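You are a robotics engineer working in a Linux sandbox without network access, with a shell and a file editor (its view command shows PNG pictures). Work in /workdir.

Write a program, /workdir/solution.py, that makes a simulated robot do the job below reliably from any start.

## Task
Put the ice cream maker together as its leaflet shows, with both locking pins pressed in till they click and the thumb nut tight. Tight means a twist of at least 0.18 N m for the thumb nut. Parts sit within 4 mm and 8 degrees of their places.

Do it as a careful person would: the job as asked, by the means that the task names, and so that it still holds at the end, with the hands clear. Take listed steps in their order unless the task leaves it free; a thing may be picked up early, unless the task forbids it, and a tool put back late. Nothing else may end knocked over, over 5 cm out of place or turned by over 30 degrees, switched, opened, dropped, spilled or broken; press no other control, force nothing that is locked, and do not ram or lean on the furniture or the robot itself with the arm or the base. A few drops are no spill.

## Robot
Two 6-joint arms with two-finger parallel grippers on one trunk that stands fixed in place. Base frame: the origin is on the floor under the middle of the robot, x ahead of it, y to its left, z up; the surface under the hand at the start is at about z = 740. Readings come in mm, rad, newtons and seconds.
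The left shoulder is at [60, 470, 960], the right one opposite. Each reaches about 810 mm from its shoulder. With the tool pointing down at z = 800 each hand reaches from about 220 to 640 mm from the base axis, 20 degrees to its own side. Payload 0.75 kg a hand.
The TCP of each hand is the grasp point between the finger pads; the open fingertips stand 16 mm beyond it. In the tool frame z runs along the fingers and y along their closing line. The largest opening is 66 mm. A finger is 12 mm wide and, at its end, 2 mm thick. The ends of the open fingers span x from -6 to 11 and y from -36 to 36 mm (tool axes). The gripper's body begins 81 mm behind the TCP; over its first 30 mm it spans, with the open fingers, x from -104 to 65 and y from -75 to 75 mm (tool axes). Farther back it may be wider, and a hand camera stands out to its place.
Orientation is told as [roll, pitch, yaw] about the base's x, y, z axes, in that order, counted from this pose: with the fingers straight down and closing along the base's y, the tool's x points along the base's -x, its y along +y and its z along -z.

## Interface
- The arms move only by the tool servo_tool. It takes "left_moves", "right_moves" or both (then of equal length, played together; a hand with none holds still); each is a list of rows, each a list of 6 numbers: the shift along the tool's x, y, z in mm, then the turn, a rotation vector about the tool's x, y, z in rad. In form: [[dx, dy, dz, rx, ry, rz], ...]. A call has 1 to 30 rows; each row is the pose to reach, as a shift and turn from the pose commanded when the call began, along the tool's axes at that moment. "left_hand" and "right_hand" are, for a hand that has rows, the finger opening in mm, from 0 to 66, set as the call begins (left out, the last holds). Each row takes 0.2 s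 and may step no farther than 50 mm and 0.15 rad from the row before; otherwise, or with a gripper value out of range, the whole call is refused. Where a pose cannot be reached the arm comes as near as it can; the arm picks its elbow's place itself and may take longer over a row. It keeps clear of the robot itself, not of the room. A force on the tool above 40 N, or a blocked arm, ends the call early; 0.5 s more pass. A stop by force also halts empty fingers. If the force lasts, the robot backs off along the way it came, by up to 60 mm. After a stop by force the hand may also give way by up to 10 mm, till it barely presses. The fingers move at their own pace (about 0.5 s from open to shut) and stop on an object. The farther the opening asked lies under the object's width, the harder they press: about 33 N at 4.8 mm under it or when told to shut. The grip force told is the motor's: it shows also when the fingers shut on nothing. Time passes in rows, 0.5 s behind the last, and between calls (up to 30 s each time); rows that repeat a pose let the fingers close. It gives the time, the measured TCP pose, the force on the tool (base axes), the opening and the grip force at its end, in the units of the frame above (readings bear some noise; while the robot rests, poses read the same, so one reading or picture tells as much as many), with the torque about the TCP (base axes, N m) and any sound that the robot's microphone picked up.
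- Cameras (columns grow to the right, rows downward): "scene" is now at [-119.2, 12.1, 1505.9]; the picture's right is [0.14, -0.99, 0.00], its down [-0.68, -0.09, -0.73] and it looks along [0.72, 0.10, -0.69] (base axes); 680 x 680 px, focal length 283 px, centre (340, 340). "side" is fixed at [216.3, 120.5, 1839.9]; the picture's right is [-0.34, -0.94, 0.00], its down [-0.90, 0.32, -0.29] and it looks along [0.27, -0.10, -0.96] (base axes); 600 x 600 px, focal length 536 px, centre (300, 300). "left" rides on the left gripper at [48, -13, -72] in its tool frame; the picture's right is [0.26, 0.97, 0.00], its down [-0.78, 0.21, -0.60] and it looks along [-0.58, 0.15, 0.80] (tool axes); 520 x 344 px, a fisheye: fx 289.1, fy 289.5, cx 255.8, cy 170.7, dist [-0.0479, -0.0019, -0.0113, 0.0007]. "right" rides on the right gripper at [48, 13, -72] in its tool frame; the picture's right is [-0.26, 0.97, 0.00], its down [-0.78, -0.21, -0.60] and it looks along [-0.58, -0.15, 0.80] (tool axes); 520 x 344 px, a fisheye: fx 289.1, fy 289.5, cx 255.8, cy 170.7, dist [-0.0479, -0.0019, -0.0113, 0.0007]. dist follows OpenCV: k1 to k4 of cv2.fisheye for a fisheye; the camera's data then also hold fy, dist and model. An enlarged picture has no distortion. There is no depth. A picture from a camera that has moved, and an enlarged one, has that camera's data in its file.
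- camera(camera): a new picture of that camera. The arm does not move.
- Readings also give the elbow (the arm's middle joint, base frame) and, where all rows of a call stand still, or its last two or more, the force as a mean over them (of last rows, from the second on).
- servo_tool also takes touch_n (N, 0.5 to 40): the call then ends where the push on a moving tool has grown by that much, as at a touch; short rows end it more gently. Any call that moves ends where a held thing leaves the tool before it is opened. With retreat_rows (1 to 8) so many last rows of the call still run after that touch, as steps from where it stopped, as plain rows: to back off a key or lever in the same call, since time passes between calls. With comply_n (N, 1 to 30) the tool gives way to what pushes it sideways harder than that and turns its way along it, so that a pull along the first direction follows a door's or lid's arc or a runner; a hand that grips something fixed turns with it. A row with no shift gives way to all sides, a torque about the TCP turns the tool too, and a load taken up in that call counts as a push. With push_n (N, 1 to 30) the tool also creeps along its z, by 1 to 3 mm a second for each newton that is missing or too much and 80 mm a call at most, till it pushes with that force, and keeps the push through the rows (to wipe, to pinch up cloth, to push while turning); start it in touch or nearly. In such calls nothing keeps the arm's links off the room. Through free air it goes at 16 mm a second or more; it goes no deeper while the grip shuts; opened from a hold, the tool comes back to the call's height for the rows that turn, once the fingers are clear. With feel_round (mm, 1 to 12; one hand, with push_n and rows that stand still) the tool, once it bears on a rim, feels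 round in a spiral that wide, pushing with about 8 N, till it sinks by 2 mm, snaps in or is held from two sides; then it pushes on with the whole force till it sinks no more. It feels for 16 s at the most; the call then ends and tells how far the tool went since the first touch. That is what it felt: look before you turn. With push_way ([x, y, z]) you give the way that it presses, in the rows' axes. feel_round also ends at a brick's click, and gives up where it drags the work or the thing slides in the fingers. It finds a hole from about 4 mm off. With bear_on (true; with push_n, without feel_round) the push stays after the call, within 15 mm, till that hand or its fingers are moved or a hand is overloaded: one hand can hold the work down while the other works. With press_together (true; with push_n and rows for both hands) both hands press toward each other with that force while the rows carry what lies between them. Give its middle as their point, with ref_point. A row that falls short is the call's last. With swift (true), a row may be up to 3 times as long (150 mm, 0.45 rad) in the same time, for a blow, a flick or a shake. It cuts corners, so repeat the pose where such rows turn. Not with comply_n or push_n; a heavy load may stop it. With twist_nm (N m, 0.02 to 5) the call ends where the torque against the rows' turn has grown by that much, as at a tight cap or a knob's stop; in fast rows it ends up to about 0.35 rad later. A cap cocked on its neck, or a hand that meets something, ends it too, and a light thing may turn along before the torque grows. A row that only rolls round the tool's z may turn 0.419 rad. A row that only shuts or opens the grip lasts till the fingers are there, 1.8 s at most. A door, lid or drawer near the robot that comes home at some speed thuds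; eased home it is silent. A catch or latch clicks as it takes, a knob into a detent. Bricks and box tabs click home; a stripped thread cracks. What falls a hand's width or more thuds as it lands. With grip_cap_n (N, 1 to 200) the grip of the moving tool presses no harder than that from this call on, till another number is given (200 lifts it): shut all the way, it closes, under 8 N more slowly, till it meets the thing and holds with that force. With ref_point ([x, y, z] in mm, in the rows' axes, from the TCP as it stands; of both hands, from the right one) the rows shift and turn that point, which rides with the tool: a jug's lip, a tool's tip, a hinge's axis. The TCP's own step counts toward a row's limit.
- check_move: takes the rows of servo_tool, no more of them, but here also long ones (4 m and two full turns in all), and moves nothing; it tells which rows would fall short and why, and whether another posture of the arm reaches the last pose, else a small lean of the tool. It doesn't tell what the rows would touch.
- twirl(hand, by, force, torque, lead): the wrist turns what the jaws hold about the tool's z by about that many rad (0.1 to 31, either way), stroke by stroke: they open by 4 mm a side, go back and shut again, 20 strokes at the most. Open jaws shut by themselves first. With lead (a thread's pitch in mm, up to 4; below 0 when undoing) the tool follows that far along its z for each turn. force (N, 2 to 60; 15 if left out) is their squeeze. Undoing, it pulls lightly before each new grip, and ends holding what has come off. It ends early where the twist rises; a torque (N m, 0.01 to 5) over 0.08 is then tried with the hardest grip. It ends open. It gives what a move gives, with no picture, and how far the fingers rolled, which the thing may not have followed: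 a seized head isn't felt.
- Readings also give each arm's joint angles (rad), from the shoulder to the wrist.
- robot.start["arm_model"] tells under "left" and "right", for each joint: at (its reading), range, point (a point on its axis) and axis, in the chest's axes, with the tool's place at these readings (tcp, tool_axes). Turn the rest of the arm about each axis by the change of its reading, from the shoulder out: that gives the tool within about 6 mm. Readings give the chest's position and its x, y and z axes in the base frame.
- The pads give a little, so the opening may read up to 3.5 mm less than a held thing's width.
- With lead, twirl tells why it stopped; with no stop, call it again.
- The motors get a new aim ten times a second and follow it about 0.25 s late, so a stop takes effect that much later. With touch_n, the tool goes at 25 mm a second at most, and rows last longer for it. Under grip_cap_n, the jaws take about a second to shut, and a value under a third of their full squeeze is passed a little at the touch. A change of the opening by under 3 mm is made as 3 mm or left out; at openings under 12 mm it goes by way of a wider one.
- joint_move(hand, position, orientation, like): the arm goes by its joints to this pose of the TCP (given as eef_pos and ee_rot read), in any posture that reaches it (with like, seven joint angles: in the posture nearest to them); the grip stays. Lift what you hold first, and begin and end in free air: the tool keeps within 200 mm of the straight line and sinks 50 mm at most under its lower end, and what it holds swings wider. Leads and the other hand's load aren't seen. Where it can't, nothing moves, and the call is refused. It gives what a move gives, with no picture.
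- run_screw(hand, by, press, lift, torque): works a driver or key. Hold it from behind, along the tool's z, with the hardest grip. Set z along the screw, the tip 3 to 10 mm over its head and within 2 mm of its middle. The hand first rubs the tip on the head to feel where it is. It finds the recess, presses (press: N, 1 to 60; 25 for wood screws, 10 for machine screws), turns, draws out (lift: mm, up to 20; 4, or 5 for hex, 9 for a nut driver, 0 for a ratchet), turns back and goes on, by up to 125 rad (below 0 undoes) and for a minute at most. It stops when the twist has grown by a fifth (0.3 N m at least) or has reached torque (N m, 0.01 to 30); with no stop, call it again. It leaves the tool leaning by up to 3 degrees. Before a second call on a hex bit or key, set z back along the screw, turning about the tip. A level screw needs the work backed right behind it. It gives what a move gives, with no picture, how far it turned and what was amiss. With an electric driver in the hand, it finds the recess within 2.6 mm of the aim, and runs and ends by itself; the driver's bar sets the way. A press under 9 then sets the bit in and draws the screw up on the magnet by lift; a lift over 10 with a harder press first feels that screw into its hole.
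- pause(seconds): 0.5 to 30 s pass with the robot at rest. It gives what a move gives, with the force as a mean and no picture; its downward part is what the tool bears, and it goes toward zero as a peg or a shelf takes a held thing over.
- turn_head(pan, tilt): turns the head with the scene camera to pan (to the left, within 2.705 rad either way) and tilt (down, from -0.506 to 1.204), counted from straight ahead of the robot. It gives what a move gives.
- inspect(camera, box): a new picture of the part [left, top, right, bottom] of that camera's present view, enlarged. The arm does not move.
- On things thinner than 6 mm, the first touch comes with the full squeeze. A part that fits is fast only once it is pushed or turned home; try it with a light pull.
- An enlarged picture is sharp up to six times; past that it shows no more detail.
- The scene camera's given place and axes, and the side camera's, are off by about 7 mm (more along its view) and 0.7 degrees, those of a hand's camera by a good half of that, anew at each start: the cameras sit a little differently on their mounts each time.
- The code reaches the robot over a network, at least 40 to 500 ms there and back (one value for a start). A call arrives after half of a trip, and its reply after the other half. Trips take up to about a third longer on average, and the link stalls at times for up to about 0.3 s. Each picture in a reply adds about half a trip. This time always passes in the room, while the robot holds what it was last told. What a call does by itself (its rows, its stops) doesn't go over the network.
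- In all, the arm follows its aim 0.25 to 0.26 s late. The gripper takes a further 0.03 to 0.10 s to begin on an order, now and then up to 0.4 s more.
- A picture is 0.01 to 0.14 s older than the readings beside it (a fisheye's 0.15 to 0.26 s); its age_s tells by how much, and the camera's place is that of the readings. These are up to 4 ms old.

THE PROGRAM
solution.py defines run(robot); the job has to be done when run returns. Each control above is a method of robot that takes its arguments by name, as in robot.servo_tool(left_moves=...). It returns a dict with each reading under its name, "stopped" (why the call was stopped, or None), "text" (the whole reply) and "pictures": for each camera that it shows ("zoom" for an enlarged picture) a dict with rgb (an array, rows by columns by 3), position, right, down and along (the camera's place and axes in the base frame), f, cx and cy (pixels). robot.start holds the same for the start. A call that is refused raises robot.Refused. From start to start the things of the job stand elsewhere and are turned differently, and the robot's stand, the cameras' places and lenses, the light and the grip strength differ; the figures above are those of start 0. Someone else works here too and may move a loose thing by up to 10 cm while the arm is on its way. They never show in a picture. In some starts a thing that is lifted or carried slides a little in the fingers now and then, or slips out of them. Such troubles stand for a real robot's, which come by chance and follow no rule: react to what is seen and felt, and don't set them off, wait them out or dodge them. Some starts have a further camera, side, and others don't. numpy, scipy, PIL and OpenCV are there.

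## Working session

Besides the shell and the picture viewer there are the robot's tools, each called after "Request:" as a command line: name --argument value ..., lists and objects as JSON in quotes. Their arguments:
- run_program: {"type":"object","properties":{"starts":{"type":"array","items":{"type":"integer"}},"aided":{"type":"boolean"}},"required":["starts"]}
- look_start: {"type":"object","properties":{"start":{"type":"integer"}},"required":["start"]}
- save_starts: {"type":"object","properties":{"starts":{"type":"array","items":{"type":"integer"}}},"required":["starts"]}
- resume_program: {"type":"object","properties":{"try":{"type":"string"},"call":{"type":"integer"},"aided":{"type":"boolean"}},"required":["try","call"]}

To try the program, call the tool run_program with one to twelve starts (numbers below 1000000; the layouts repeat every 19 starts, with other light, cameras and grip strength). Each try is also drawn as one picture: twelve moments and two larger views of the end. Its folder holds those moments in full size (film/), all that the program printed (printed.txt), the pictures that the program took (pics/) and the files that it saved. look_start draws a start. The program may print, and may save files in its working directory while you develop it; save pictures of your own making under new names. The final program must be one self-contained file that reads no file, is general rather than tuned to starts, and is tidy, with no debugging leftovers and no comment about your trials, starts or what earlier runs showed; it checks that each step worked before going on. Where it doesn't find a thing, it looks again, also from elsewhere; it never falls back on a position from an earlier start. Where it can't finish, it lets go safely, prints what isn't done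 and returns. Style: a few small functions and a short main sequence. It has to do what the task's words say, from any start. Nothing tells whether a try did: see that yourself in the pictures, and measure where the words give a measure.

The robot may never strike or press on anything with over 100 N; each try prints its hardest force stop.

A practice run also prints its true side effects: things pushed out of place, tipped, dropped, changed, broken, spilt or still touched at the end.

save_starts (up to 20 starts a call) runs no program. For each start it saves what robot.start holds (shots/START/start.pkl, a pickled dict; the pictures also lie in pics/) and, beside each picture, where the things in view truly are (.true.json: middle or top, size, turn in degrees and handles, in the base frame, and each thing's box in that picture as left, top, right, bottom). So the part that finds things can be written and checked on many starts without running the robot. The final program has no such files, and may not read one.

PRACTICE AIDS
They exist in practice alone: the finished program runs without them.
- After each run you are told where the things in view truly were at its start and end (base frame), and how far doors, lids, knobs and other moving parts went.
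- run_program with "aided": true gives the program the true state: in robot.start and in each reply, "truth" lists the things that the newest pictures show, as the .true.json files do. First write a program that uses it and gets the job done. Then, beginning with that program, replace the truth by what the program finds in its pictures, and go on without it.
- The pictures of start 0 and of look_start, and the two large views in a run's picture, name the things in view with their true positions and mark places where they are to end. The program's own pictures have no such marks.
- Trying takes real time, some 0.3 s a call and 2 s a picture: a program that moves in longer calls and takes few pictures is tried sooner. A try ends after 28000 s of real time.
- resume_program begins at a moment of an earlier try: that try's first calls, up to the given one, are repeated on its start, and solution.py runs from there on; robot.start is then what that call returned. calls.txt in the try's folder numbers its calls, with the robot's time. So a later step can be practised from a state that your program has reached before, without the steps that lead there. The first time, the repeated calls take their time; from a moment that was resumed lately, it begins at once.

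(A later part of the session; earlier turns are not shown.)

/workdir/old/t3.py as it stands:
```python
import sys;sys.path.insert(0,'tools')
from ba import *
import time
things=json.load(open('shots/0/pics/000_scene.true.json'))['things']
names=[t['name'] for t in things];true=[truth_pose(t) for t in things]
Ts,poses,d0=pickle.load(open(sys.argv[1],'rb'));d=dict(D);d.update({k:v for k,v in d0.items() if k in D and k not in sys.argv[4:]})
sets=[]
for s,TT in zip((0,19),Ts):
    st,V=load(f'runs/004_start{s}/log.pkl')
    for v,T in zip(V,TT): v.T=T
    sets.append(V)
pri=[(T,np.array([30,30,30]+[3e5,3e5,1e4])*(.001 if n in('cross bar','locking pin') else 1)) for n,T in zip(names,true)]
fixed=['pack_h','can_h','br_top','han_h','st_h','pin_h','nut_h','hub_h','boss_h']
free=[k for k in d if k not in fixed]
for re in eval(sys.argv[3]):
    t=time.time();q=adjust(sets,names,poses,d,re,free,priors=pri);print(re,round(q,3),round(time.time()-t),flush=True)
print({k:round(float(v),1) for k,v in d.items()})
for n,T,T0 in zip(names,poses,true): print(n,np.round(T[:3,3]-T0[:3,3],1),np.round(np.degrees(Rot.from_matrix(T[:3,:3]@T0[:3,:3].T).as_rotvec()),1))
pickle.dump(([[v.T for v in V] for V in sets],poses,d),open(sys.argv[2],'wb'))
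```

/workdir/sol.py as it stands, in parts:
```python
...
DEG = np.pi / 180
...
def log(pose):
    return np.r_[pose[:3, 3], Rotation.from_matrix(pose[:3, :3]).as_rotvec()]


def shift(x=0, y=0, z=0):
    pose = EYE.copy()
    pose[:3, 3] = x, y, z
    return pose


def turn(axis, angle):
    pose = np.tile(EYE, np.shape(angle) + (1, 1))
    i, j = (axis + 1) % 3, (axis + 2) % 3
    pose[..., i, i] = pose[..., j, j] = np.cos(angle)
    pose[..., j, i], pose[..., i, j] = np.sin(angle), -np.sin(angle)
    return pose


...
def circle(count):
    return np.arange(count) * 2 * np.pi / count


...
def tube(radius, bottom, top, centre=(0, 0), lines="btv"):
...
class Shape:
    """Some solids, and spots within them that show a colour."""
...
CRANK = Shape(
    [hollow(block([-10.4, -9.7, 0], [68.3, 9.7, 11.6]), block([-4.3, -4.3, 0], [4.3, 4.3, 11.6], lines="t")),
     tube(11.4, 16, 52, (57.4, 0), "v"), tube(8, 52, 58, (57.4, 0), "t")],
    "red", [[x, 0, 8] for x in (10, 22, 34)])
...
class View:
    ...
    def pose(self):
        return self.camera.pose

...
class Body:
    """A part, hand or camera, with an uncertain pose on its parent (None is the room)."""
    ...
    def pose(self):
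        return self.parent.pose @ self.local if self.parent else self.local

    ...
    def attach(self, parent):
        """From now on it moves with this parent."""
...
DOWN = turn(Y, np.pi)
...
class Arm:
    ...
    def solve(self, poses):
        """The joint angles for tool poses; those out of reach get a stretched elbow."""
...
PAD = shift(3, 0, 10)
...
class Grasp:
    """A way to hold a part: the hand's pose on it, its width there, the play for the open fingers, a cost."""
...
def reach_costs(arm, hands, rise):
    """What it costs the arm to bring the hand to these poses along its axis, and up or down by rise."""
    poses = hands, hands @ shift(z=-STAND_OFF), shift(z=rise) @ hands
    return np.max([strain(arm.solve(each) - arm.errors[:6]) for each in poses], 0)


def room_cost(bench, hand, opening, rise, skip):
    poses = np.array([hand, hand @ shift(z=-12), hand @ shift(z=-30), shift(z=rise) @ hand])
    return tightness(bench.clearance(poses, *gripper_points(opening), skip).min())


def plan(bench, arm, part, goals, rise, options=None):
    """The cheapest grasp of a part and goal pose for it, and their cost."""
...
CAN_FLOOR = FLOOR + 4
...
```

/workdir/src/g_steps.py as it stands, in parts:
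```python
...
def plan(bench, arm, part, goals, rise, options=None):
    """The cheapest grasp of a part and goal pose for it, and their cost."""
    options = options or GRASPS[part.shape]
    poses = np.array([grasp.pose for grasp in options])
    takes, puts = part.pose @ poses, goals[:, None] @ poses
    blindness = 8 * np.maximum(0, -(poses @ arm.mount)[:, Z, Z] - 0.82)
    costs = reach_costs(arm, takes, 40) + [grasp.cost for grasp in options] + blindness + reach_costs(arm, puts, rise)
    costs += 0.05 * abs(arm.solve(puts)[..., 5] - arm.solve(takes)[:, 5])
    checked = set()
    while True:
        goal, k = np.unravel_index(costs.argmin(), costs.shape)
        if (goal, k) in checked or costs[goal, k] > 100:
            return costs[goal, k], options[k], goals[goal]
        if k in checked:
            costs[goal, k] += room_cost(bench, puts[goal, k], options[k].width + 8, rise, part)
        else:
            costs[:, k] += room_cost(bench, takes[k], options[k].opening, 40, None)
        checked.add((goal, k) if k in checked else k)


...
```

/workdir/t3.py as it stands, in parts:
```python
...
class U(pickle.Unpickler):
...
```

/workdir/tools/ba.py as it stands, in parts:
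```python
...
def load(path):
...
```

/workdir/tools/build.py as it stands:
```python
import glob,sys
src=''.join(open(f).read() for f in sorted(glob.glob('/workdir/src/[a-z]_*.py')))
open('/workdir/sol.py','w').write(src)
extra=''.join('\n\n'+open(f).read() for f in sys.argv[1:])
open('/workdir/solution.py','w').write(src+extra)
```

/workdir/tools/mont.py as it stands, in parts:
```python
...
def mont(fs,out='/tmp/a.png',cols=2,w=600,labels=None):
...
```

```bash
cd /workdir; cat tools/replay.py tools/dims.py tools/dbg.py t3.py; ls shots | head -40; ls runs/023_start41 runs/021_start41 | head -80; du -sh runs
```

```text
import sys,os,pickle,cv2,shutil
run=os.path.abspath(sys.argv[1]);src=open('/workdir/solution.py').read()
st,rec=pickle.load(open(run+'/rec.pkl','rb'))
shutil.rmtree('/tmp/rp',ignore_errors=True);os.makedirs('/tmp/rp');os.chdir('/tmp/rp')
class R:
    start=st;i=0
    class Refused(Exception):pass
    def __getattr__(s,k):
        def f(**kw):
            while s.i<len(rec) and rec[s.i][0]!=k and rec[s.i][0]=='inspect': s.i+=1
            if s.i>=len(rec) or rec[s.i][0]!=k: raise SystemExit('diverged at %d: %s'%(s.i,k))
            r=dict(rec[s.i][2]);s.i+=1
            r['pictures']={n:{**p,'rgb':cv2.imdecode(p['rgb'],1)} for n,p in r['pictures'].items()};return r
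        return f
G={'__name__':'solution'};exec(compile(src,'solution.py','exec'),G);
if len(sys.argv)>2:
    import numpy as np
    T=G['Bench'].track;OUT=[]
    def t(self,view,body,*a):
        q=T(self,view,body,*a);inv=np.linalg.inv;sh=body.shape
        if q and q>.55:
            p=inv(view.pose)@body.pose
            bl=[(x.shape,inv(view.pose)@x.pose) for x in self.parts if x is not body]+[b for b in view.blockers if b[0] is not sh]
            groups=[(i,j,r) for i,s_ in enumerate(sh.solids) for j,r in enumerate(s_.edges)]
            E=view.visible_edges(sh,p,bl,3000)
            if len(E):
                key={r.tobytes():(i,j) for i,j,R_ in groups for r in R_};gid=[key[r.tobytes()] for r in E]
                pts,tan,_=G['outline'](E,p);n=G['unit'](view.directions(pts,tan))[:,::-1]*[-1,1]
                reach=float(np.clip(1.0*view.focus/np.median(pts[:,2]),2,6))
                off,w=view.nearest_edges(view.pixels(pts)[0],n,reach)
                pull=np.c_[n,-(n*pts[:,:2]).sum(1)/pts[:,2]]*view.focus/pts[:,2:]@p[:3,:3]
                OUT.append(([k for k,v in G['_SH'].items() if v is sh][0],view.camera.name,np.array(gid),E,pull,off,w,G['at'](inv(p),pts)))
        return q
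    G['Bench'].track=t
try: G['run'](R())
finally:
    if len(sys.argv)>2: pickle.dump(OUT,open(sys.argv[2],'wb'))

import sys,pickle,numpy as np,collections
np.set_printoptions(precision=1,suppress=True,linewidth=200)
D=collections.defaultdict(list)
for f in sys.argv[2:]:
    for name,cam,gid,E,pull,off,w,P in pickle.load(open(f,'rb')):
        if name not in sys.argv[1].split(','): continue
        for g in set(map(tuple,gid)):
            m=(gid==g).all(1);e=E[m]
            if e[0,12]>0:
                A=np.c_[(pull[m]*(P[m]-e[:,:3])).sum(1)/e[0,12],np.zeros(m.sum())]
            else: A=np.c_[(pull[m]*e[:,6:9]).sum(1),(pull[m]*e[:,9:12]).sum(1)]
            D[(name,)+g].append((A,off[m],w[m],e))
for k in sorted(D):
    A,o,w,e=[np.concatenate([d[i] for d in D[k]]) for i in range(4)]
    if w.sum()<40: continue
    x=np.zeros(2)
    for s in(4,3,2,1.5,1,1,1):
        W=w/(1+((o-A@x)/s)**2)**2;H=A.T*W@A;x=np.linalg.solve(H+.5*np.eye(2),A.T@(W*o))
    sd=np.sqrt(np.diag(np.linalg.inv(H/20+1e-3*np.eye(2))))
    print(k[0],int(k[1]),int(k[2]),'at',e[0,:3],'a',e[0,6:9],'b',e[0,9:12],'r',e[0,12],'d %.2f %.2f'%tuple(x),'sd %.1f %.1f'%tuple(sd),'inl %.2f n %d'%(W.sum()/len(W),len(W)))
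import sys,pickle,time
sys.path[:0]=['/workdir','/workdir/tools']
from sol import *
import sol
from mont import mont
np.set_printoptions(precision=2,suppress=True,linewidth=170)
NAMES={"ice cream tub":TUB,"ice pack":PACK,"cream can":CAN,"cream can lid":LID,"cross bar":BAR,"hand crank":CRANK,"locking pin":PIN,"thumb nut":NUT,"dasher":DASHER,"ice pack tray":PACK_TRAY,"cream can tray":CAN_TRAY}
def overlay(view,items,scale=1,blockers=None):
    im=cv2.resize(view.rgb,None,fx=scale,fy=scale,interpolation=cv2.INTER_CUBIC)
    L=[(s,inv(view.pose)@p) for s,p in items]
    for i,(s,p) in enumerate(L):
        E=view.visible_edges(s,p,L[:i]+L[i+1:]+[b for b in view.blockers if b[0] is not s],700)
        if len(E)==0: continue
        for u in view.pixels(outline(E,p)[0])[0]: cv2.circle(im,tuple(int(x) for x in ((u+.5)*scale-.5)*8),7,(0,255,0),-1,cv2.LINE_AA,3)
    return im
class Fake:
    def __init__(s,st): s.start=st
import sys,pickle,os,json
sys.path[:0]=['/workdir']
from sol import *
np.set_printoptions(precision=2,suppress=True,linewidth=200)
import sol
class U(pickle.Unpickler):
    def persistent_load(s,k): return None if k=='robot' else getattr(sol,k[6:]) if k.startswith('class ') else {'F0':FINGERS[0],'F1':FINGERS[1]}.get(k) or getattr(sol,k)
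if __name__=='__main__':
  b=U(open('runs/015_start41/ck_pin.pkl','rb')).load()
  for p in b.parts: print(p.name,p.pose[:3,3],np.degrees(np.arctan2(p.pose[1,0],p.pose[0,0])))
  st,rec=pickle.load(open('runs/018_start41/rec.pkl','rb'))
  print([(k,v) for r in rec for k,v in r[2].items() if 'snap' in str(v) and k!='text'])
  for s in range(19):
    T=json.load(open('shots/%d/pics/000_scene.true.json'%s))['things']
    print(s,[(t['centre'][:2],t['yaw']) for t in T if t['name'] in('ice cream tub','hand crank','dasher')])
0
1
10
11
12
13
14
15
16
17
18
2
3
4
5
6
7
8
9
runs/021_start41:
calls.txt
ck_crank.pkl
ck_nut.pkl
film
film.png
log.txt
pics
printed.txt
rec.pkl
solution.py
tracks.pkl
v001.jpg
v002.jpg
v003.jpg
v004.jpg
v005.jpg
v006.jpg
v007.jpg
v008.jpg
v009.jpg
v010.jpg
v011.jpg
v012.jpg
v013.jpg
v014.jpg
v015.jpg
v016.jpg
v017.jpg
v018.jpg

runs/023_start41:
calls.txt
ck_ready.pkl
ck_snug.pkl
film
film.png
log.txt
pics
printed.txt
rec.pkl
solution.py
tracks.pkl
v001.jpg
v002.jpg
v003.jpg
v004.jpg
v005.jpg
v006.jpg
v007.jpg
v008.jpg
v009.jpg
v010.jpg
v011.jpg
v012.jpg
v013.jpg
v014.jpg
1.2G	runs
```

```bash
cd /workdir; cat > /tmp/q.py <<'E'
import json,numpy as np
for s in range(19):
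    T={}
    for c in('scene','side','left'):
        try: L=json.load(open('shots/%d/pics/000_%s.true.json'%(s,c)))['things']
        except: continue
        for t in L: T[(t['name'],tuple(t['centre']))]=t
    T=list(T.values());tr=[t for t in T if t['name']=='ice pack tray'][0];a=np.radians(tr['yaw']);R=np.array([[np.cos(a),np.sin(a)],[-np.sin(a),np.cos(a)]])
    out=[]
    for t in T:
        if t['name'] in('locking pin','thumb nut','cross bar'):
            p=R@(np.array(t['centre'][:2])-tr['centre'][:2]);out.append('%s(%.0f,%.0f,%.0f y%s t%s)'%(t['name'].split()[1],*p,t['centre'][2]-740,t['yaw'],t.get('tilt')))
    print(s,tr['centre'][:2],tr['yaw'],' '.join(sorted(out)))
print(T[0])
E
python3 /tmp/q.py; cat tools/mont.py; tail -30 runs/014_start42/log.txt | cut -c1-160
```

```text
0 [457.0, 356.0] -90.0 bar(-67,-112,24 y114.0 t9) nut(70,-6,14 y180.0 t0) pin(-25,9,17 y26.0 t90) pin(-95,37,16 y90.0 t90)
1 [420.0, 305.0] -90.0 bar(-94,-62,24 y59.0 t4) nut(70,-5,14 y180.0 t0) pin(-70,114,16 y47.0 t90) pin(-87,200,8 y49.0 t77)
2 [420.0, 305.0] -90.0 bar(-0,-85,25 y-90.0 t0) nut(53,-24,14 y171.0 t0) pin(-11,-19,16 y115.0 t90) pin(6,-152,8 y-158.0 t77)
3 [470.0, 305.0] -90.0 bar(-91,-137,20 y-72.0 t14) nut(43,-32,14 y91.0 t0) pin(-17,5,17 y-123.0 t90) pin(-62,139,13 y-14.0 t100)
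4 [470.0, 355.0] -90.0 bar(-0,-85,25 y-90.0 t0) nut(144,83,11 y-68.0 t40) pin(22,33,16 y38.0 t90) pin(30,89,27 y-97.0 t14)
5 [415.0, 356.0] -93.0 bar(-36,-97,25 y-109.0 t0) nut(140,-83,11 y-111.0 t25) pin(-31,22,16 y-71.0 t90) pin(-41,-20,16 y-144.0 t90)
import sys
from PIL import Image, ImageDraw
def mont(fs,out='/tmp/a.png',cols=2,w=600,labels=None):
    ims=[Image.open(f).convert('RGB') if isinstance(f,str) else (f if isinstance(f,Image.Image) else Image.fromarray(f)) for f in fs]
    ims=[im.resize((w,int(im.height*w/im.width)),Image.LANCZOS) for im in ims]
    rows=(len(ims)+cols-1)//cols
    hs=[max(im.height for im in ims[r*cols:(r+1)*cols]) for r in range(rows)]
    W=Image.new('RGB',(w*cols,sum(hs)))
    for i,im in enumerate(ims):
        if labels: ImageDraw.Draw(im).text((3,3),str(labels[i]),fill=(255,255,0),stroke_width=1,stroke_fill=(0,0,0))
        W.paste(im,((i%cols)*w,sum(hs[:i//cols])))
    W.save(out)
if __name__=='__main__':
    cols=int(sys.argv[1]);w=int(sys.argv[2]);fs=sys.argv[3:]
    mont(fs,cols=cols,w=w,labels=[f[-22:] for f in fs])
[284 704] AIM cross bar (np.float64(31.091607095948717), 0.8) [-0.3 -0.4 30.3  0.   0.  -0.2]
[285 706]   move left 1 [316.  12. 937.] err [0.6 0.3 1.3] w 34.60
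[286 708]   move left 1 [316.  11. 932.] err [ 0.3  0.  -0.9] w 34.60
[286 708] SINK cross bar (np.float64(24.091607095948717),) True [ 0.1 -0.  23.4  0.1  0.   0.2]
[286 708] AIM cross bar (np.float64(21.091607095948717), 0.6) [ 0.1 -0.  23.4  0.1  0.   0.2]
[287 710]   move left 1 [316.  11. 930.] err [ 0.6 -0.8  1.3] w 34.60
[288 712]   move left 1 [316.  11. 926.] err [ 0.5 -0.2  0. ] w 34.60
[289 714]   move left 1 [315.  11. 923.] err [0.1 0.  0.1] w 34.60
[290 715]   move left 1 [316.  11. 918.] err [ 0.8  0.  -2.1] w 34.60
[290 715] SINK cross bar (np.float64(14.091607095948717),) True [ 0.7 -0.   9.3  0.2 -0.1  0. ]
[291 717]   move left 1 [316.  10. 919.] err [ 1.2 -0.3  1.1] w 34.60
[292 719]   move left 1 [314.  11. 918.] err [-0.3  0.5 -0.2] w 34.60
[292 719] AIM cross bar (10.7, 0.8) [-0.2  0.6 10.5  0.1 -0.1  0.1]
[293 721]   move left 1 [315.  10. 915.] err [-0.1  0.1 -0.1] w 34.60
[294 722]   move left 1 [315.  10. 913.] err [ 0.3 -0.3  1.4] w 34.60
[295 724]   move left 1 [314.  10. 907.] err [-0.3  0.1 -2. ] w 34.60
[295 724] SINK cross bar (3.7,) True [-0.4  0.2 -0.4  0.2  0.1  0.4]
[296 726]   move left 1 [315.   9. 906.] err [ 0.6 -0.7  2.4] w 34.60
[297 728]   move left 1 [315.   9. 906.] err [ 0.5 -0.7  5.4] w 34.60
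[297 728] SINK cross bar (-4, 4) False [ 0.4 -0.9 -1.1 -0.4 -0.1  0.1]
[298 730]   move left 1 [315.  10. 907.] err [-0.1  0.4  0.4] w 44.60
[299 732]   move left 5 [307.   8. 948.] err [-0.6  0.9 -7.9] w 44.60
[301 732]   pic 84 left f467 tub 0.65 [ 0.4  0.5  0.6 -0.1  0.   0. ]
[301 732]   pic 84 left f467 cross bar 0.88 [-0.4  0.6  0.5  0.5  0.  -0. ]
[301 732]   pic 85 scene f1925 tub 0.77 [-0.5 -0.5  0.  -0.  -0.   0.1]
[301 732]   pic 85 scene f1925 cross bar 0.89 [ 0.6 -0.2  0.2  0.6  0.3  0. ]
[301 732] LOOK cross bar [ 0.4 -0.3 -0.9  0.7  0.2  0.1] base [ 312.6   10.5  740.1    0.1   -0.1 -171.2] hand 
[301 732] SEATED cross bar [ 0.4 -0.3 -0.9  0.7  0.2  0.1]
[301 732] CHECKPOINT bar call 301
[301 732] calls 301 pics 85 clock 732.30 real 1356Traceback (most recent call last):
  File "/tmp/q.py", line 8, in <module>
    T=list(T.values());tr=[t for t in T if t['name']=='ice pack tray'][0];a=np.radians(tr['yaw']);R=np.array([[np.cos(a),np.sin(a)],[-np.sin(a),np.cos(a)]])
                          ~~~~~~~~~~~~~~~~~~~~~~~~~~~~~~~~~~~~~~~~~~~~^^^
IndexError: list index out of range
```

```bash
cd /workdir; sed -i "s/tr=\[t for t in T if t\['name'\]=='ice pack tray'\]\[0\]/tr=([t for t in T if t['name']=='ice pack tray']+[dict(yaw=0,centre=[0,0,0])])[0]/" /tmp/q.py; python3 /tmp/q.py | tail -14; ls shots/15/pics; cat > /tmp/q2.py <<'E'
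import json,sys
sys.path[:0]=['/workdir/tools']
from mont import mont
from PIL import Image
ims=[];lab=[]
for s in (15,4,1,18):
  for c in('scene','side','left'):
    try: L=json.load(open('shots/%d/pics/000_%s.true.json'%(s,c)))['things']
    except: continue
    if c=='scene':
      B=[t['box'] for t in L if t['name'] in('locking pin',)]
      import numpy as np
      B=np.array(B);lo=B[:,:2].min(0)-30;hi=B[:,2:].max(0)+30;m=(lo+hi)/2;h=(hi-lo).max()/2
      ims.append(Image.open('shots/%d/pics/000_%s.png'%(s,c)).crop((m[0]-h,m[1]-h,m[0]+h,m[1]+h)));lab.append(s)
mont(ims,cols=4,w=350,labels=lab)
E
python3 /tmp/q2.py; ls runs/006_start34 runs/006_start34/pics | head -40
```

```text
6 [0, 0] 0 bar(354,398,24 y73.0 t4) nut(493,229,14 y3.0 t0) pin(448,402,17 y-1.0 t90) pin(505,321,16 y-46.0 t90)
7 [420.0, 355.0] -90.0 bar(15,-148,15 y90.0 t21) nut(44,4,14 y57.0 t0) pin(-54,25,16 y93.0 t90) pin(11,-45,16 y36.0 t90)
8 [420.0, 205.0] -90.0 bar(-0,-85,25 y-90.0 t0) nut(-141,83,11 y-13.0 t27) pin(-110,-5,16 y27.0 t90) pin(3,184,8 y135.0 t77)
9 [420.0, 255.0] -90.0 bar(-58,-141,16 y90.0 t28) nut(70,-29,14 y86.0 t0) pin(-16,28,17 y119.0 t90) pin(-36,-77,16 y-149.0 t90)
10 [0, 0] 0 bar(377,416,23 y-100.0 t4) nut(482,261,14 y147.0 t0) pin(438,330,16 y2.0 t90) pin(512,375,16 y68.0 t90)
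11 [470.0, 355.0] -90.0 bar(-0,-85,25 y-90.0 t0) nut(74,7,14 y110.0 t0) pin(-18,137,14 y19.0 t101) pin(-57,136,14 y8.0 t104)
12 [456.0, 340.0] -89.0 bar(-32,-97,25 y-99.0 t0) nut(35,-31,14 y-22.0 t0) pin(-10,174,8 y145.0 t77) pin(-88,29,16 y30.0 t90)
13 [420.0, 305.0] -90.0 bar(-72,-126,22 y-88.0 t15) nut(28,-26,14 y87.0 t0) pin(-13,175,9 y138.0 t76) pin(-84,34,16 y-150.0 t90)
14 [420.0, 255.0] -90.0 bar(-0,-85,25 y-90.0 t0) nut(136,-139,11 y148.0 t25) pin(-83,165,8 y-84.0 t77) pin(-87,-21,16 y-144.0 t90)
15 [0, 0] 0 bar(338,380,21 y-70.0 t14) nut(341,164,11 y23.0 t25) pin(431,303,16 y136.0 t90) pin(556,393,16 y-94.0 t90)
16 [420.0, 305.0] -90.0 bar(-0,-85,25 y-90.0 t0) nut(40,10,14 y81.0 t0) pin(-39,-165,9 y-69.0 t76) pin(-62,-132,16 y-177.0 t110)
17 [420.0, 305.0] -90.0 bar(-0,-85,25 y-90.0 t0) nut(70,-5,14 y180.0 t0) pin(-67,-202,11 y-161.0 t90) pin(9,18,16 y150.0 t90)
18 [420.0, 305.0] -90.0 bar(-0,-85,25 y-90.0 t0) nut(61,22,14 y-42.0 t0) pin(-0,-5,27 y180.0 t0) pin(-88,-19,16 y-123.0 t90)
{'name': 'ice cream tub', 'centre': [424.0, 48.0, 818.0], 'size': [226.0, 180.0, 156.0], 'yaw': -11.0, 'tilt': 0, 'foot_top_z': [740.0, 896.0], 'box': [-3, -61, 198, 156]}
000_left.json
000_left.png
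000_left.true.json
000_right.json
000_right.png
000_right.true.json
000_scene.json
000_scene.png
000_scene.true.json
000_side.json
000_side.png
000_side.true.json
runs/006_start34:
calls.txt
film
film.png
log.pkl
pics
printed.txt
solution.py

runs/006_start34/pics:
000_left.json
000_left.png
000_right.json
000_right.png
000_scene.json
000_scene.png
000_side.json
000_side.png
003_zoom.json
003_zoom.png
004_zoom.json
004_zoom.png
005_zoom.json
005_zoom.png
009_zoom.json
009_zoom.png
012_zoom.json
012_zoom.png
016_zoom.json
016_zoom.png
021_zoom.json
021_zoom.png
025_zoom.json
025_zoom.png
028_zoom.json
028_zoom.pngTraceback (most recent call last):
  File "/tmp/q2.py", line 11, in <module>
    B=[t['box'] for t in L if t['name'] in('locking pin',)]
       ~^^^^^^^
KeyError: 'box'
```

```bash
cd /workdir; python3 tools/mont.py 3 500 runs/006_start34/pics/0{21,25,28}_zoom.png runs/006_start23/pics/0{21,25,28}_zoom.png; ls runs/006_start34/pics/*.png | wc -l; ls runs/006_start34/pics/*zoom.png
```

```text
13
runs/006_start34/pics/003_zoom.png
runs/006_start34/pics/004_zoom.png
runs/006_start34/pics/005_zoom.png
runs/006_start34/pics/009_zoom.png
runs/006_start34/pics/012_zoom.png
runs/006_start34/pics/016_zoom.png
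runs/006_start34/pics/021_zoom.png
runs/006_start34/pics/025_zoom.png
runs/006_start34/pics/028_zoom.png
```

View /tmp/a.png

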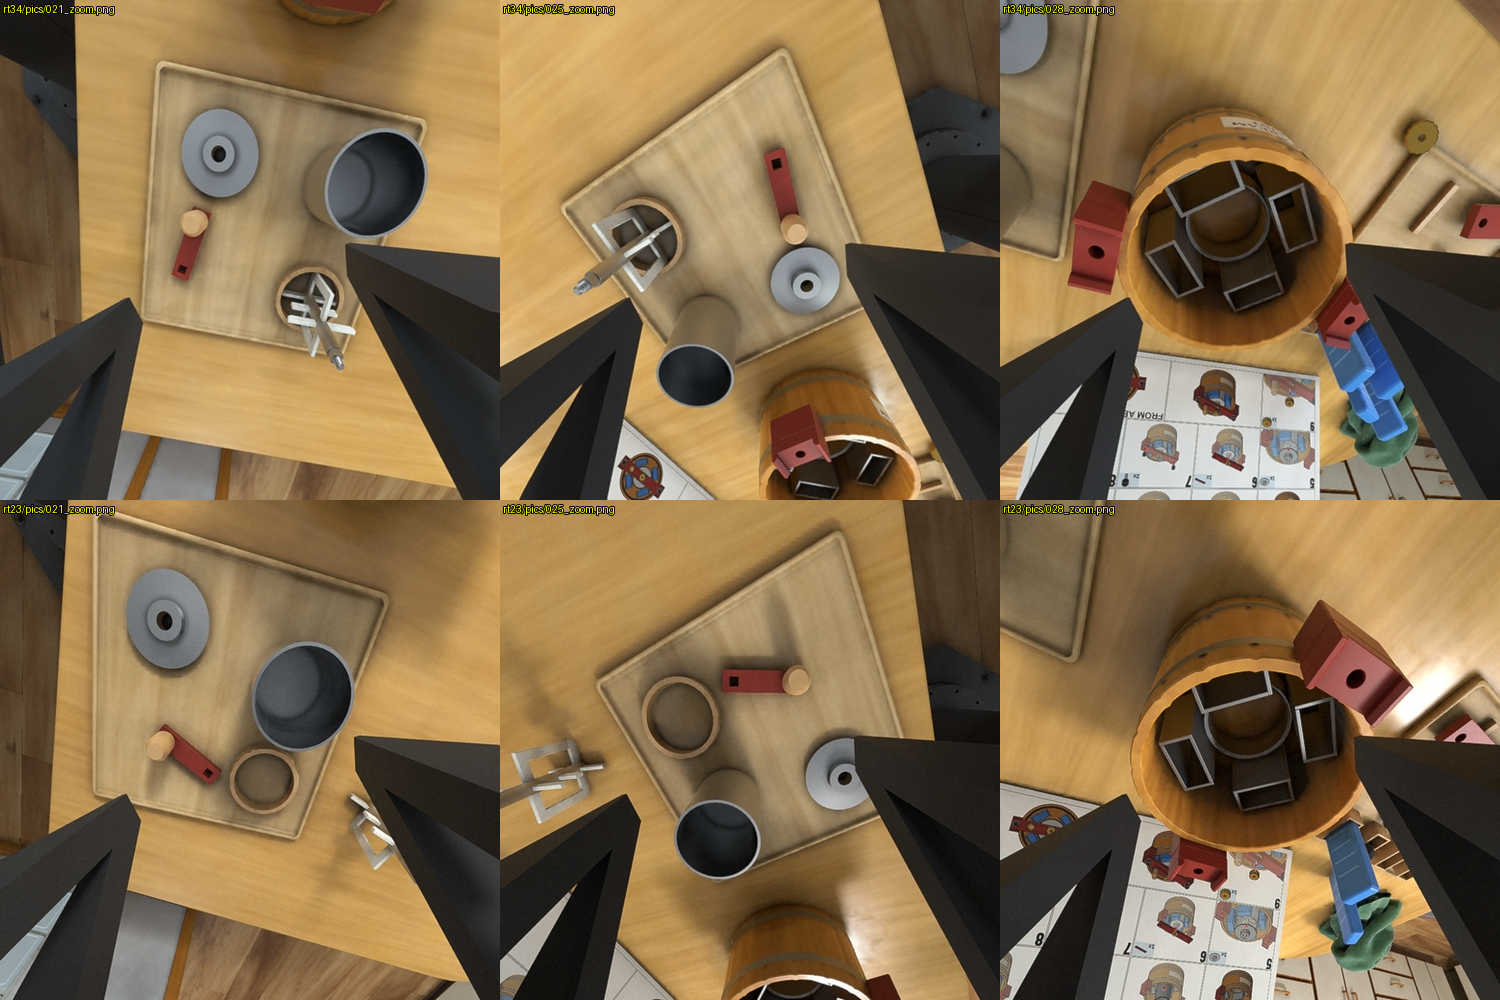

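```bash
cd /workdir; python3 tools/mont.py 3 560 runs/006_start34/pics/0{09,12,16}_zoom.png runs/006_start23/pics/0{09,12,16}_zoom.png
```

```text
Traceback (most recent call last):
  File "/workdir/tools/mont.py", line 15, in <module>
    mont(fs,cols=cols,w=w,labels=[f[-22:] for f in fs])
    ~~~~^^^^^^^^^^^^^^^^^^^^^^^^^^^^^^^^^^^^^^^^^^^^^^^
  File "/workdir/tools/mont.py", line 4, in mont
    ims=[Image.open(f).convert('RGB') if isinstance(f,str) else (f if isinstance(f,Image.Image) else Image.fromarray(f)) for f in fs]
         ~~~~~~~~~~^^^
FileNotFoundError: [Errno 2] No such file or directory: 'runs/006_start23/pics/012_zoom.png'
```

View /tmp/a.png

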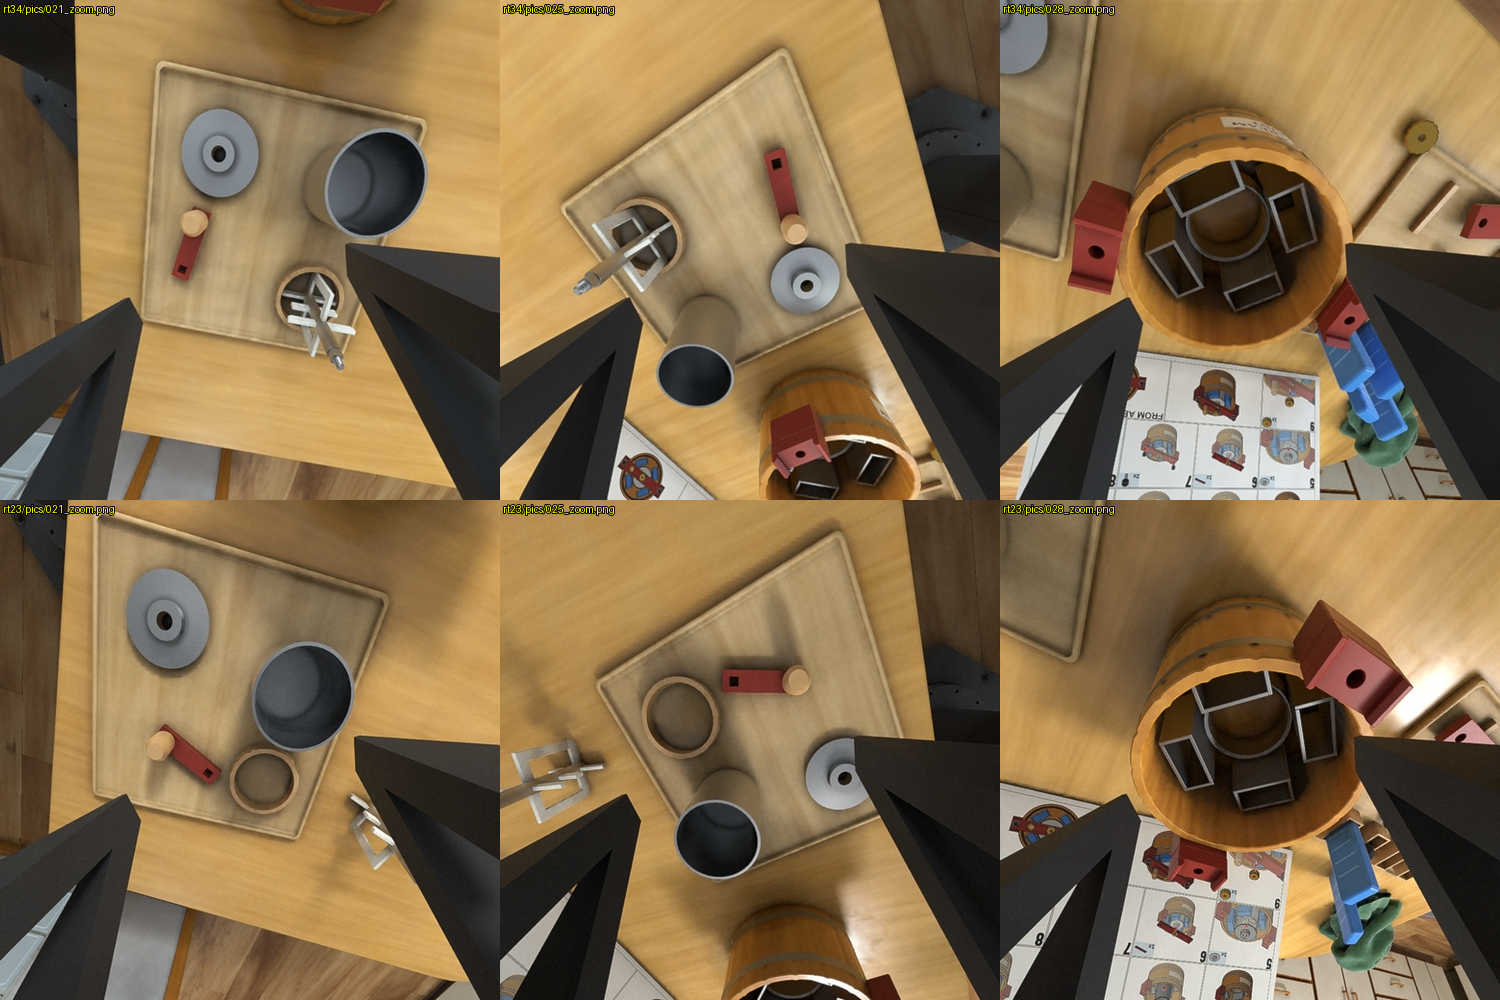

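```bash
cd /workdir; python3 tools/mont.py 3 520 $(ls runs/006_start34/pics/*zoom.png | sed -n 4,6p) $(ls runs/006_start23/pics/*zoom.png | sed -n 4,6p)
```

```text
(no output)
```

View /tmp/a.png

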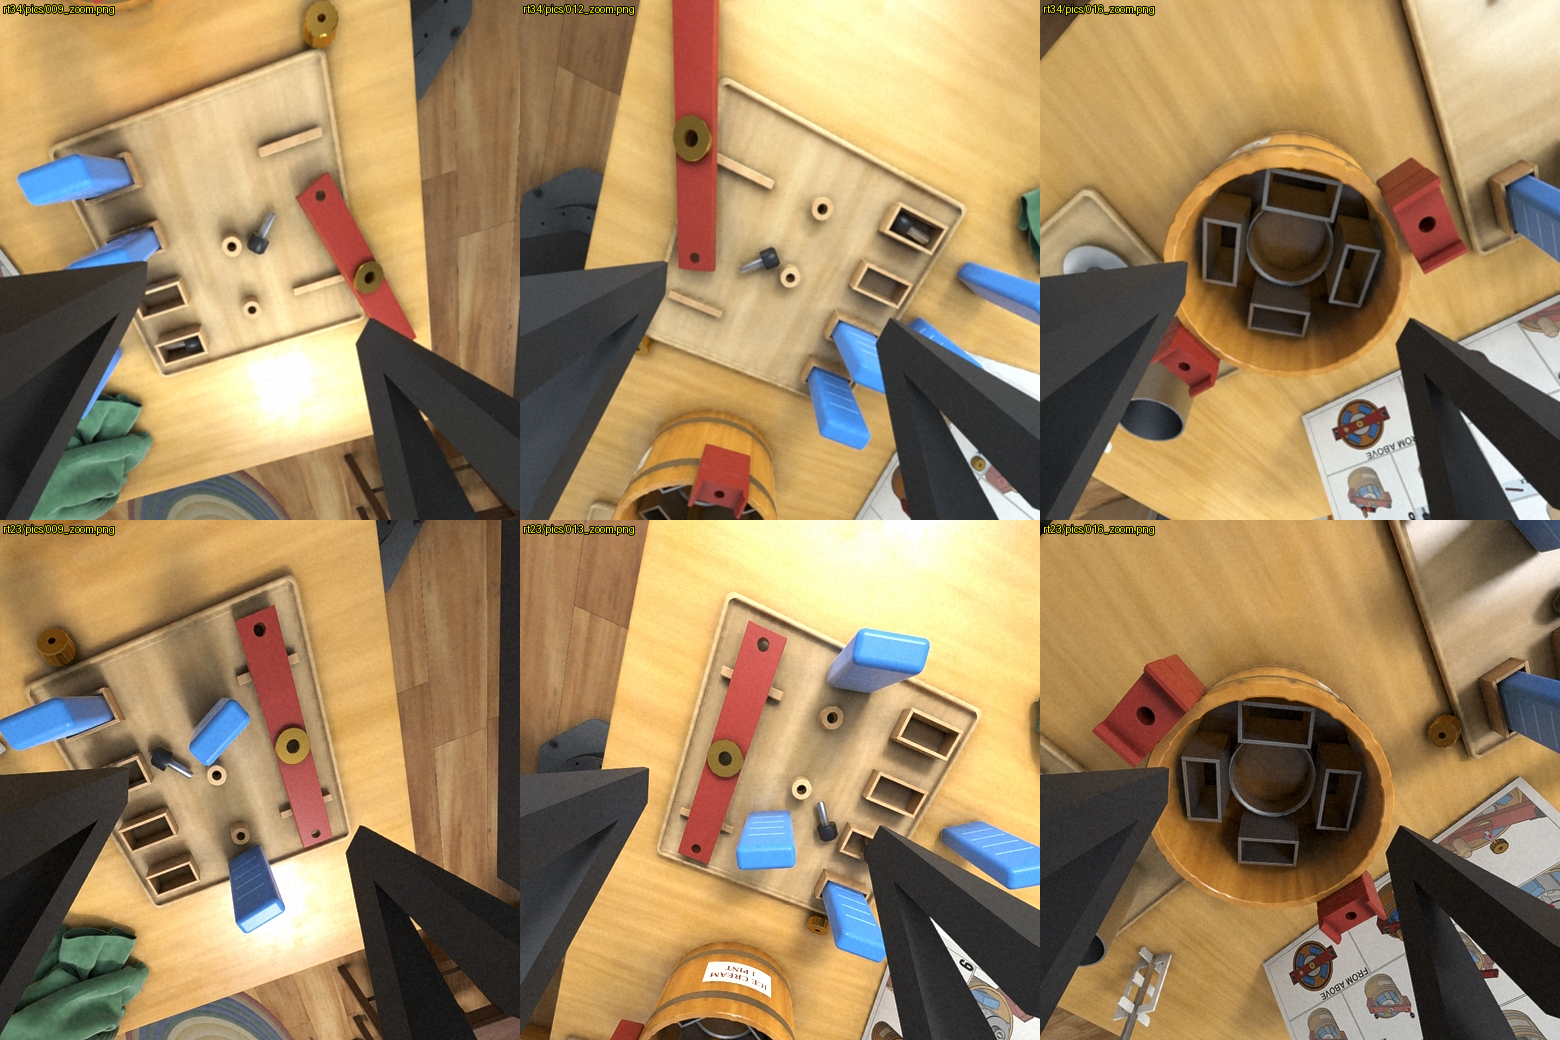

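```bash
cd /workdir; python3 tools/build.py; cat > t4.py <<'E'
from t3 import *
import time
SWEEP=Shape([tube(r,a,b,lines="") for r,a,b in((30,0,30),(43,30,50),(56,50,80),(85,80,105),(110,105,260))])
HOLDS=[Grasp(shift(57.4,0,z)@turn(Z,y*DEG)@turn(Y,p*DEG)@turn(Z,f)@DOWN@inv(PAD),22.8,5,(y/90)**2) for z in(32,) for y in range(-90,91,10) for p in range(40,101,10) for f in circle(2)]
b,job=U(open('runs/022_start41/ck_on.pkl','rb')).load();tub=b.parts[0]
crank=[p for p in b.parts if p.shape is CRANK][0];job.part.attach(tub);job.arm.load=None;crank.attach(tub)
print(tub.pose[:3,3],np.degrees(log(tub.pose)[5]))
b.parts.append(Body(b.belief,'sweep',SWEEP,tub,shift(z=CAN_FLOOR+161)))
p0=tub.pose[:3,3].copy()
for h in range(0,360,20):
    tub.local=shift(*p0)@turn(Z,h*DEG);crank.local=shift(z=167.4)
    out=[]
    for arm in b.arms:
        c,g,_=plan(b,arm,crank,crank.pose[None],0,HOLDS);H=crank.pose@g.pose
        out.append('%5.1f reach %4.1f room %4.1f z%s q%s'%(c,reach_costs(arm,H[None],0)[0],room_cost(b,H,g.opening,0,None),g.pose[:3,2].round(1),arm.solve(H).round(1)))
    print(h,*out)
E
python3 t4.py
```

```text
[312.51  -9.07 739.78] 8.8145873327231
0  71.0 reach  1.7 room  0.3 z[-0.8 -0.6 -0.2] q[-0.6  1.1  0.8 -1.3  1.8  1.9]  69.4 reach  0.9 room  0.3 z[-0.8  0.6 -0.2] q[ 0.6  1.   0.9  1.3  1.8 -1.9]
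20  47.0 reach  0.9 room  0.1 z[-0.9 -0.3 -0.2] q[-0.6  1.   0.9 -1.3  1.8  1.9]  82.7 reach  0.7 room  1.5 z[-0.3  0.9  0.2] q[0.6 1.  1.1 1.7 1.7 1. ]
40  14.0 reach  0.9 room  0.1 z[-1.  0.  0.] q[-0.6  1.   1.1 -1.4  1.8  2.1] 123.7 reach  0.4 room 33.2 z[-0.  1. -0.] q[0.7 1.  1.1 1.6 1.6 1.1]
60  12.7 reach  0.2 room  0.1 z[-1.  0.  0.] q[-0.6  0.7  1.6 -1.6  1.5  2.3] 204.5 reach 101.7 room 421.3 z[-0.   0.6 -0.8] q[ 0.8  1.1  0.2  0.7  1.9 -1.6]
80  13.1 reach  0.4 room  0.1 z[-1.  0. -0.] q[-0.6  0.5  2.  -2.   1.3 -0.5] 123.9 reach  0.5 room 69.0 z[-0. -1. -0.] q[ 1.5  1.   1.  -1.5  1.6 -1.1]
100  25.6 reach  1.0 room  0.6 z[-0.9  0.  -0.3] q[-0.8  0.2  2.3 -2.2  0.7 -0.6]  83.8 reach  0.9 room  1.8 z[-0.3 -0.9  0.2] q[ 1.5  1.1  1.  -1.7  1.7  2.1]
120  60.4 reach  0.9 room  7.7 z[-0.9 -0.3 -0.3] q[-1.3  0.2  2.2  2.2  0.7  0.6]  71.4 reach  2.0 room  0.3 z[-0.8 -0.6 -0.2] q[ 1.5  1.1  0.8 -1.3  1.8  1.9]
140  17.1 reach  1.1 room  0.1 z[-1.   0.  -0.2] q[-1.4  0.3  2.2  2.3  1.  -2.7]  47.1 reach  1.0 room  0.1 z[-0.9 -0.3 -0.2] q[ 1.5  1.   0.9 -1.3  1.8  2. ]
160  12.9 reach  0.3 room  0.1 z[-1.  0.  0.] q[-1.6  0.6  1.9  1.9  1.4 -2.5]  14.0 reach  0.9 room  0.1 z[-1.  0.  0.] q[ 1.6  1.   1.  -1.4  1.9  2.1]
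180  12.8 reach  0.2 room  0.1 z[-1.  0.  0.] q[-1.6  0.8  1.5  1.6  1.6 -2.3]  12.6 reach  0.2 room  0.1 z[-1.  0.  0.] q[ 1.6  0.7  1.6 -1.5  1.6  2.3]
200  16.1 reach  1.9 room  0.1 z[-1.  0.  0.] q[-1.6  1.1  0.9  1.4  1.9 -2. ]  12.9 reach  0.3 room  0.1 z[-1.  0.  0.] q[ 1.6  0.5  2.  -1.9  1.4  2.6]
220  60.3 reach  0.7 room  1.4 z[-0.9  0.5  0. ] q[-1.6  1.   1.   1.5  1.7 -2. ]  17.0 reach  1.1 room  0.1 z[-1.   0.  -0.2] q[ 1.4  0.3  2.3 -2.3  1.   2.7]
240  75.0 reach  0.9 room  0.6 z[-0.6  0.8  0. ] q[-1.5  1.   0.9  1.5  1.7 -2. ]  60.5 reach  0.9 room  7.7 z[-0.9  0.3 -0.3] q[ 1.3  0.2  2.3 -2.2  0.7 -0.6]
260  89.1 reach  1.0 room  7.9 z[-0.3  0.9  0. ] q[-1.5  1.1  0.9  1.5  1.7 -1.9]  25.9 reach  1.2 room  0.6 z[-0.9  0.  -0.3] q[0.8 0.2 2.3 2.2 0.7 0.6]
280 125.0 reach  1.1 room 69.0 z[-0.  1. -0.] q[-1.5  1.1  0.8  1.5  1.6  1.2]  13.1 reach  0.4 room  0.1 z[-1.  0. -0.] q[0.6 0.5 2.1 1.9 1.4 0.5]
300 204.8 reach 101.9 room 421.3 z[-0.  -0.6 -0.8] q[-0.9  1.1  0.2 -0.7  1.9  1.6]  12.6 reach  0.2 room  0.1 z[-1.  0.  0.] q[ 0.5  0.7  1.7  1.6  1.6 -2.4]
320 124.0 reach  0.5 room 33.2 z[-0. -1. -0.] q[-0.7  1.   1.  -1.6  1.6 -1.1]  13.5 reach  0.6 room  0.1 z[-1.  0.  0.] q[ 0.6  0.9  1.1  1.4  1.8 -2.1]
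340  83.3 reach  0.9 room  1.5 z[-0.3 -0.9  0.2] q[-0.7  1.1  1.  -1.7  1.7 -1.1]  46.3 reach  0.6 room  0.1 z[-0.9  0.3 -0.2] q[ 0.6  0.9  1.   1.3  1.8 -2. ]
```

```bash
cd /workdir; sed -i 's/costs = reach_costs(arm, takes, 40)/costs = reach_costs(arm, takes, min(rise, 40))/; s/room_cost(bench, takes\[k\], options\[k\].opening, 40, None)/room_cost(bench, takes[k], options[k].opening, min(rise, 40), None)/' src/g_steps.py; python3 tools/build.py; python3 t4.py
```

```text
[312.51  -9.07 739.78] 8.8145873327231
0   2.2 reach  0.5 room  0.6 z[-0.6 -0.8  0. ] q[-0.6  1.   1.1 -1.5  1.6  2.1]   2.0 reach  0.4 room  0.6 z[-0.6  0.8  0. ] q[ 0.6  0.9  1.2  1.5  1.7 -2.1]
20   0.9 reach  0.3 room  0.2 z[-0.9 -0.5 -0.2] q[-0.6  0.8  1.2 -1.4  1.6  2. ]   4.9 reach  0.7 room  1.5 z[-0.3  0.9  0.2] q[0.6 1.  1.1 1.7 1.7 1. ]
40   0.5 reach  0.1 room  0.1 z[-0.9 -0.3 -0.2] q[-0.6  0.7  1.5 -1.5  1.4  2.2]  68.2 reach  0.4 room 33.2 z[-0.  1. -0.] q[0.7 1.  1.1 1.6 1.6 1.1]
60   0.4 reach  0.1 room  0.1 z[-1.   0.  -0.2] q[-0.6  0.6  1.6 -1.5  1.4  2.2] 204.5 reach 101.7 room 421.3 z[-0.   0.6 -0.8] q[ 0.8  1.1  0.2  0.7  1.9 -1.6]
80   0.5 reach  0.1 room  0.1 z[-0.9  0.3 -0.2] q[-0.6  0.6  1.7 -1.5  1.4  2.3]  96.2 reach  0.8 room 46.8 z[-0.  -1.   0.2] q[ 1.5  1.1  1.  -1.7  1.7  2.1]
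100   0.7 reach  0.2 room  0.2 z[-0.9  0.5 -0.2] q[-0.6  0.5  1.9 -1.7  1.3  2.4]   5.7 reach  0.9 room  1.8 z[-0.3 -0.9  0.2] q[ 1.5  1.1  1.  -1.7  1.7  2.1]
120   1.3 reach  0.3 room  0.3 z[-0.8 -0.6 -0.2] q[-1.5  0.4  2.1  1.8  1.2 -2.5]   2.2 reach  0.5 room  0.6 z[-0.6 -0.8  0. ] q[ 1.5  1.   1.1 -1.5  1.7  2.1]
140   0.7 reach  0.1 room  0.2 z[-0.9 -0.5 -0.2] q[-1.6  0.5  1.9  1.6  1.3 -2.4]   0.9 reach  0.3 room  0.2 z[-0.9 -0.5 -0.2] q[ 1.6  0.9  1.2 -1.3  1.6  2.1]
160   0.5 reach  0.1 room  0.1 z[-1.  -0.2 -0.2] q[-1.6  0.5  1.8  1.6  1.3 -2.3]   0.5 reach  0.1 room  0.1 z[-0.9 -0.3 -0.2] q[ 1.6  0.7  1.5 -1.4  1.5  2.2]
180   0.5 reach  0.1 room  0.1 z[-1.   0.2 -0.2] q[-1.6  0.6  1.7  1.5  1.3 -2.3]   0.4 reach  0.1 room  0.1 z[-1.   0.  -0.2] q[ 1.6  0.6  1.6 -1.4  1.5  2.2]
200   0.6 reach  0.2 room  0.1 z[-0.9  0.3 -0.2] q[-1.6  0.7  1.4  1.4  1.5 -2.1]   0.5 reach  0.1 room  0.1 z[-1.   0.2 -0.2] q[ 1.6  0.5  1.9 -1.6  1.3  2.4]
220   1.1 reach  0.2 room  0.3 z[-0.8  0.6 -0.2] q[-1.6  0.8  1.3  1.4  1.5 -2.1]   0.7 reach  0.1 room  0.2 z[-0.9  0.5 -0.2] q[ 1.6  0.5  1.9 -1.6  1.3  2.4]
240   3.1 reach  0.9 room  0.6 z[-0.6  0.8  0. ] q[-1.5  1.   0.9  1.5  1.7 -2. ]   1.3 reach  0.3 room  0.3 z[-0.8  0.6 -0.2] q[ 1.5  0.4  2.1 -1.8  1.2  2.5]
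260  17.1 reach  1.0 room  7.9 z[-0.3  0.9  0. ] q[-1.5  1.1  0.9  1.5  1.7 -1.9]   0.8 reach  0.2 room  0.2 z[-0.9 -0.5 -0.2] q[ 0.6  0.4  2.   1.6  1.3 -2.4]
280 114.4 reach  0.6 room 112.2 z[-0.   0.9 -0.3] q[-1.5  1.   0.8  1.2  1.5  1.3]   0.5 reach  0.1 room  0.1 z[-0.9 -0.3 -0.2] q[ 0.6  0.6  1.8  1.5  1.4 -2.3]
300 204.8 reach 101.9 room 421.3 z[-0.  -0.6 -0.8] q[-0.9  1.1  0.2 -0.7  1.9  1.6]   0.4 reach  0.1 room  0.1 z[-1.   0.  -0.2] q[ 0.5  0.6  1.7  1.5  1.4 -2.3]
320  68.5 reach  0.5 room 33.2 z[-0. -1. -0.] q[-0.7  1.   1.  -1.6  1.6 -1.1]   0.5 reach  0.1 room  0.1 z[-0.9  0.3 -0.2] q[ 0.6  0.7  1.6  1.4  1.4 -2.2]
340   5.4 reach  0.9 room  1.5 z[-0.3 -0.9  0.2] q[-0.7  1.1  1.  -1.7  1.7 -1.1]   0.8 reach  0.2 room  0.2 z[-0.9  0.5 -0.2] q[ 0.6  0.8  1.3  1.4  1.6 -2.1]
```

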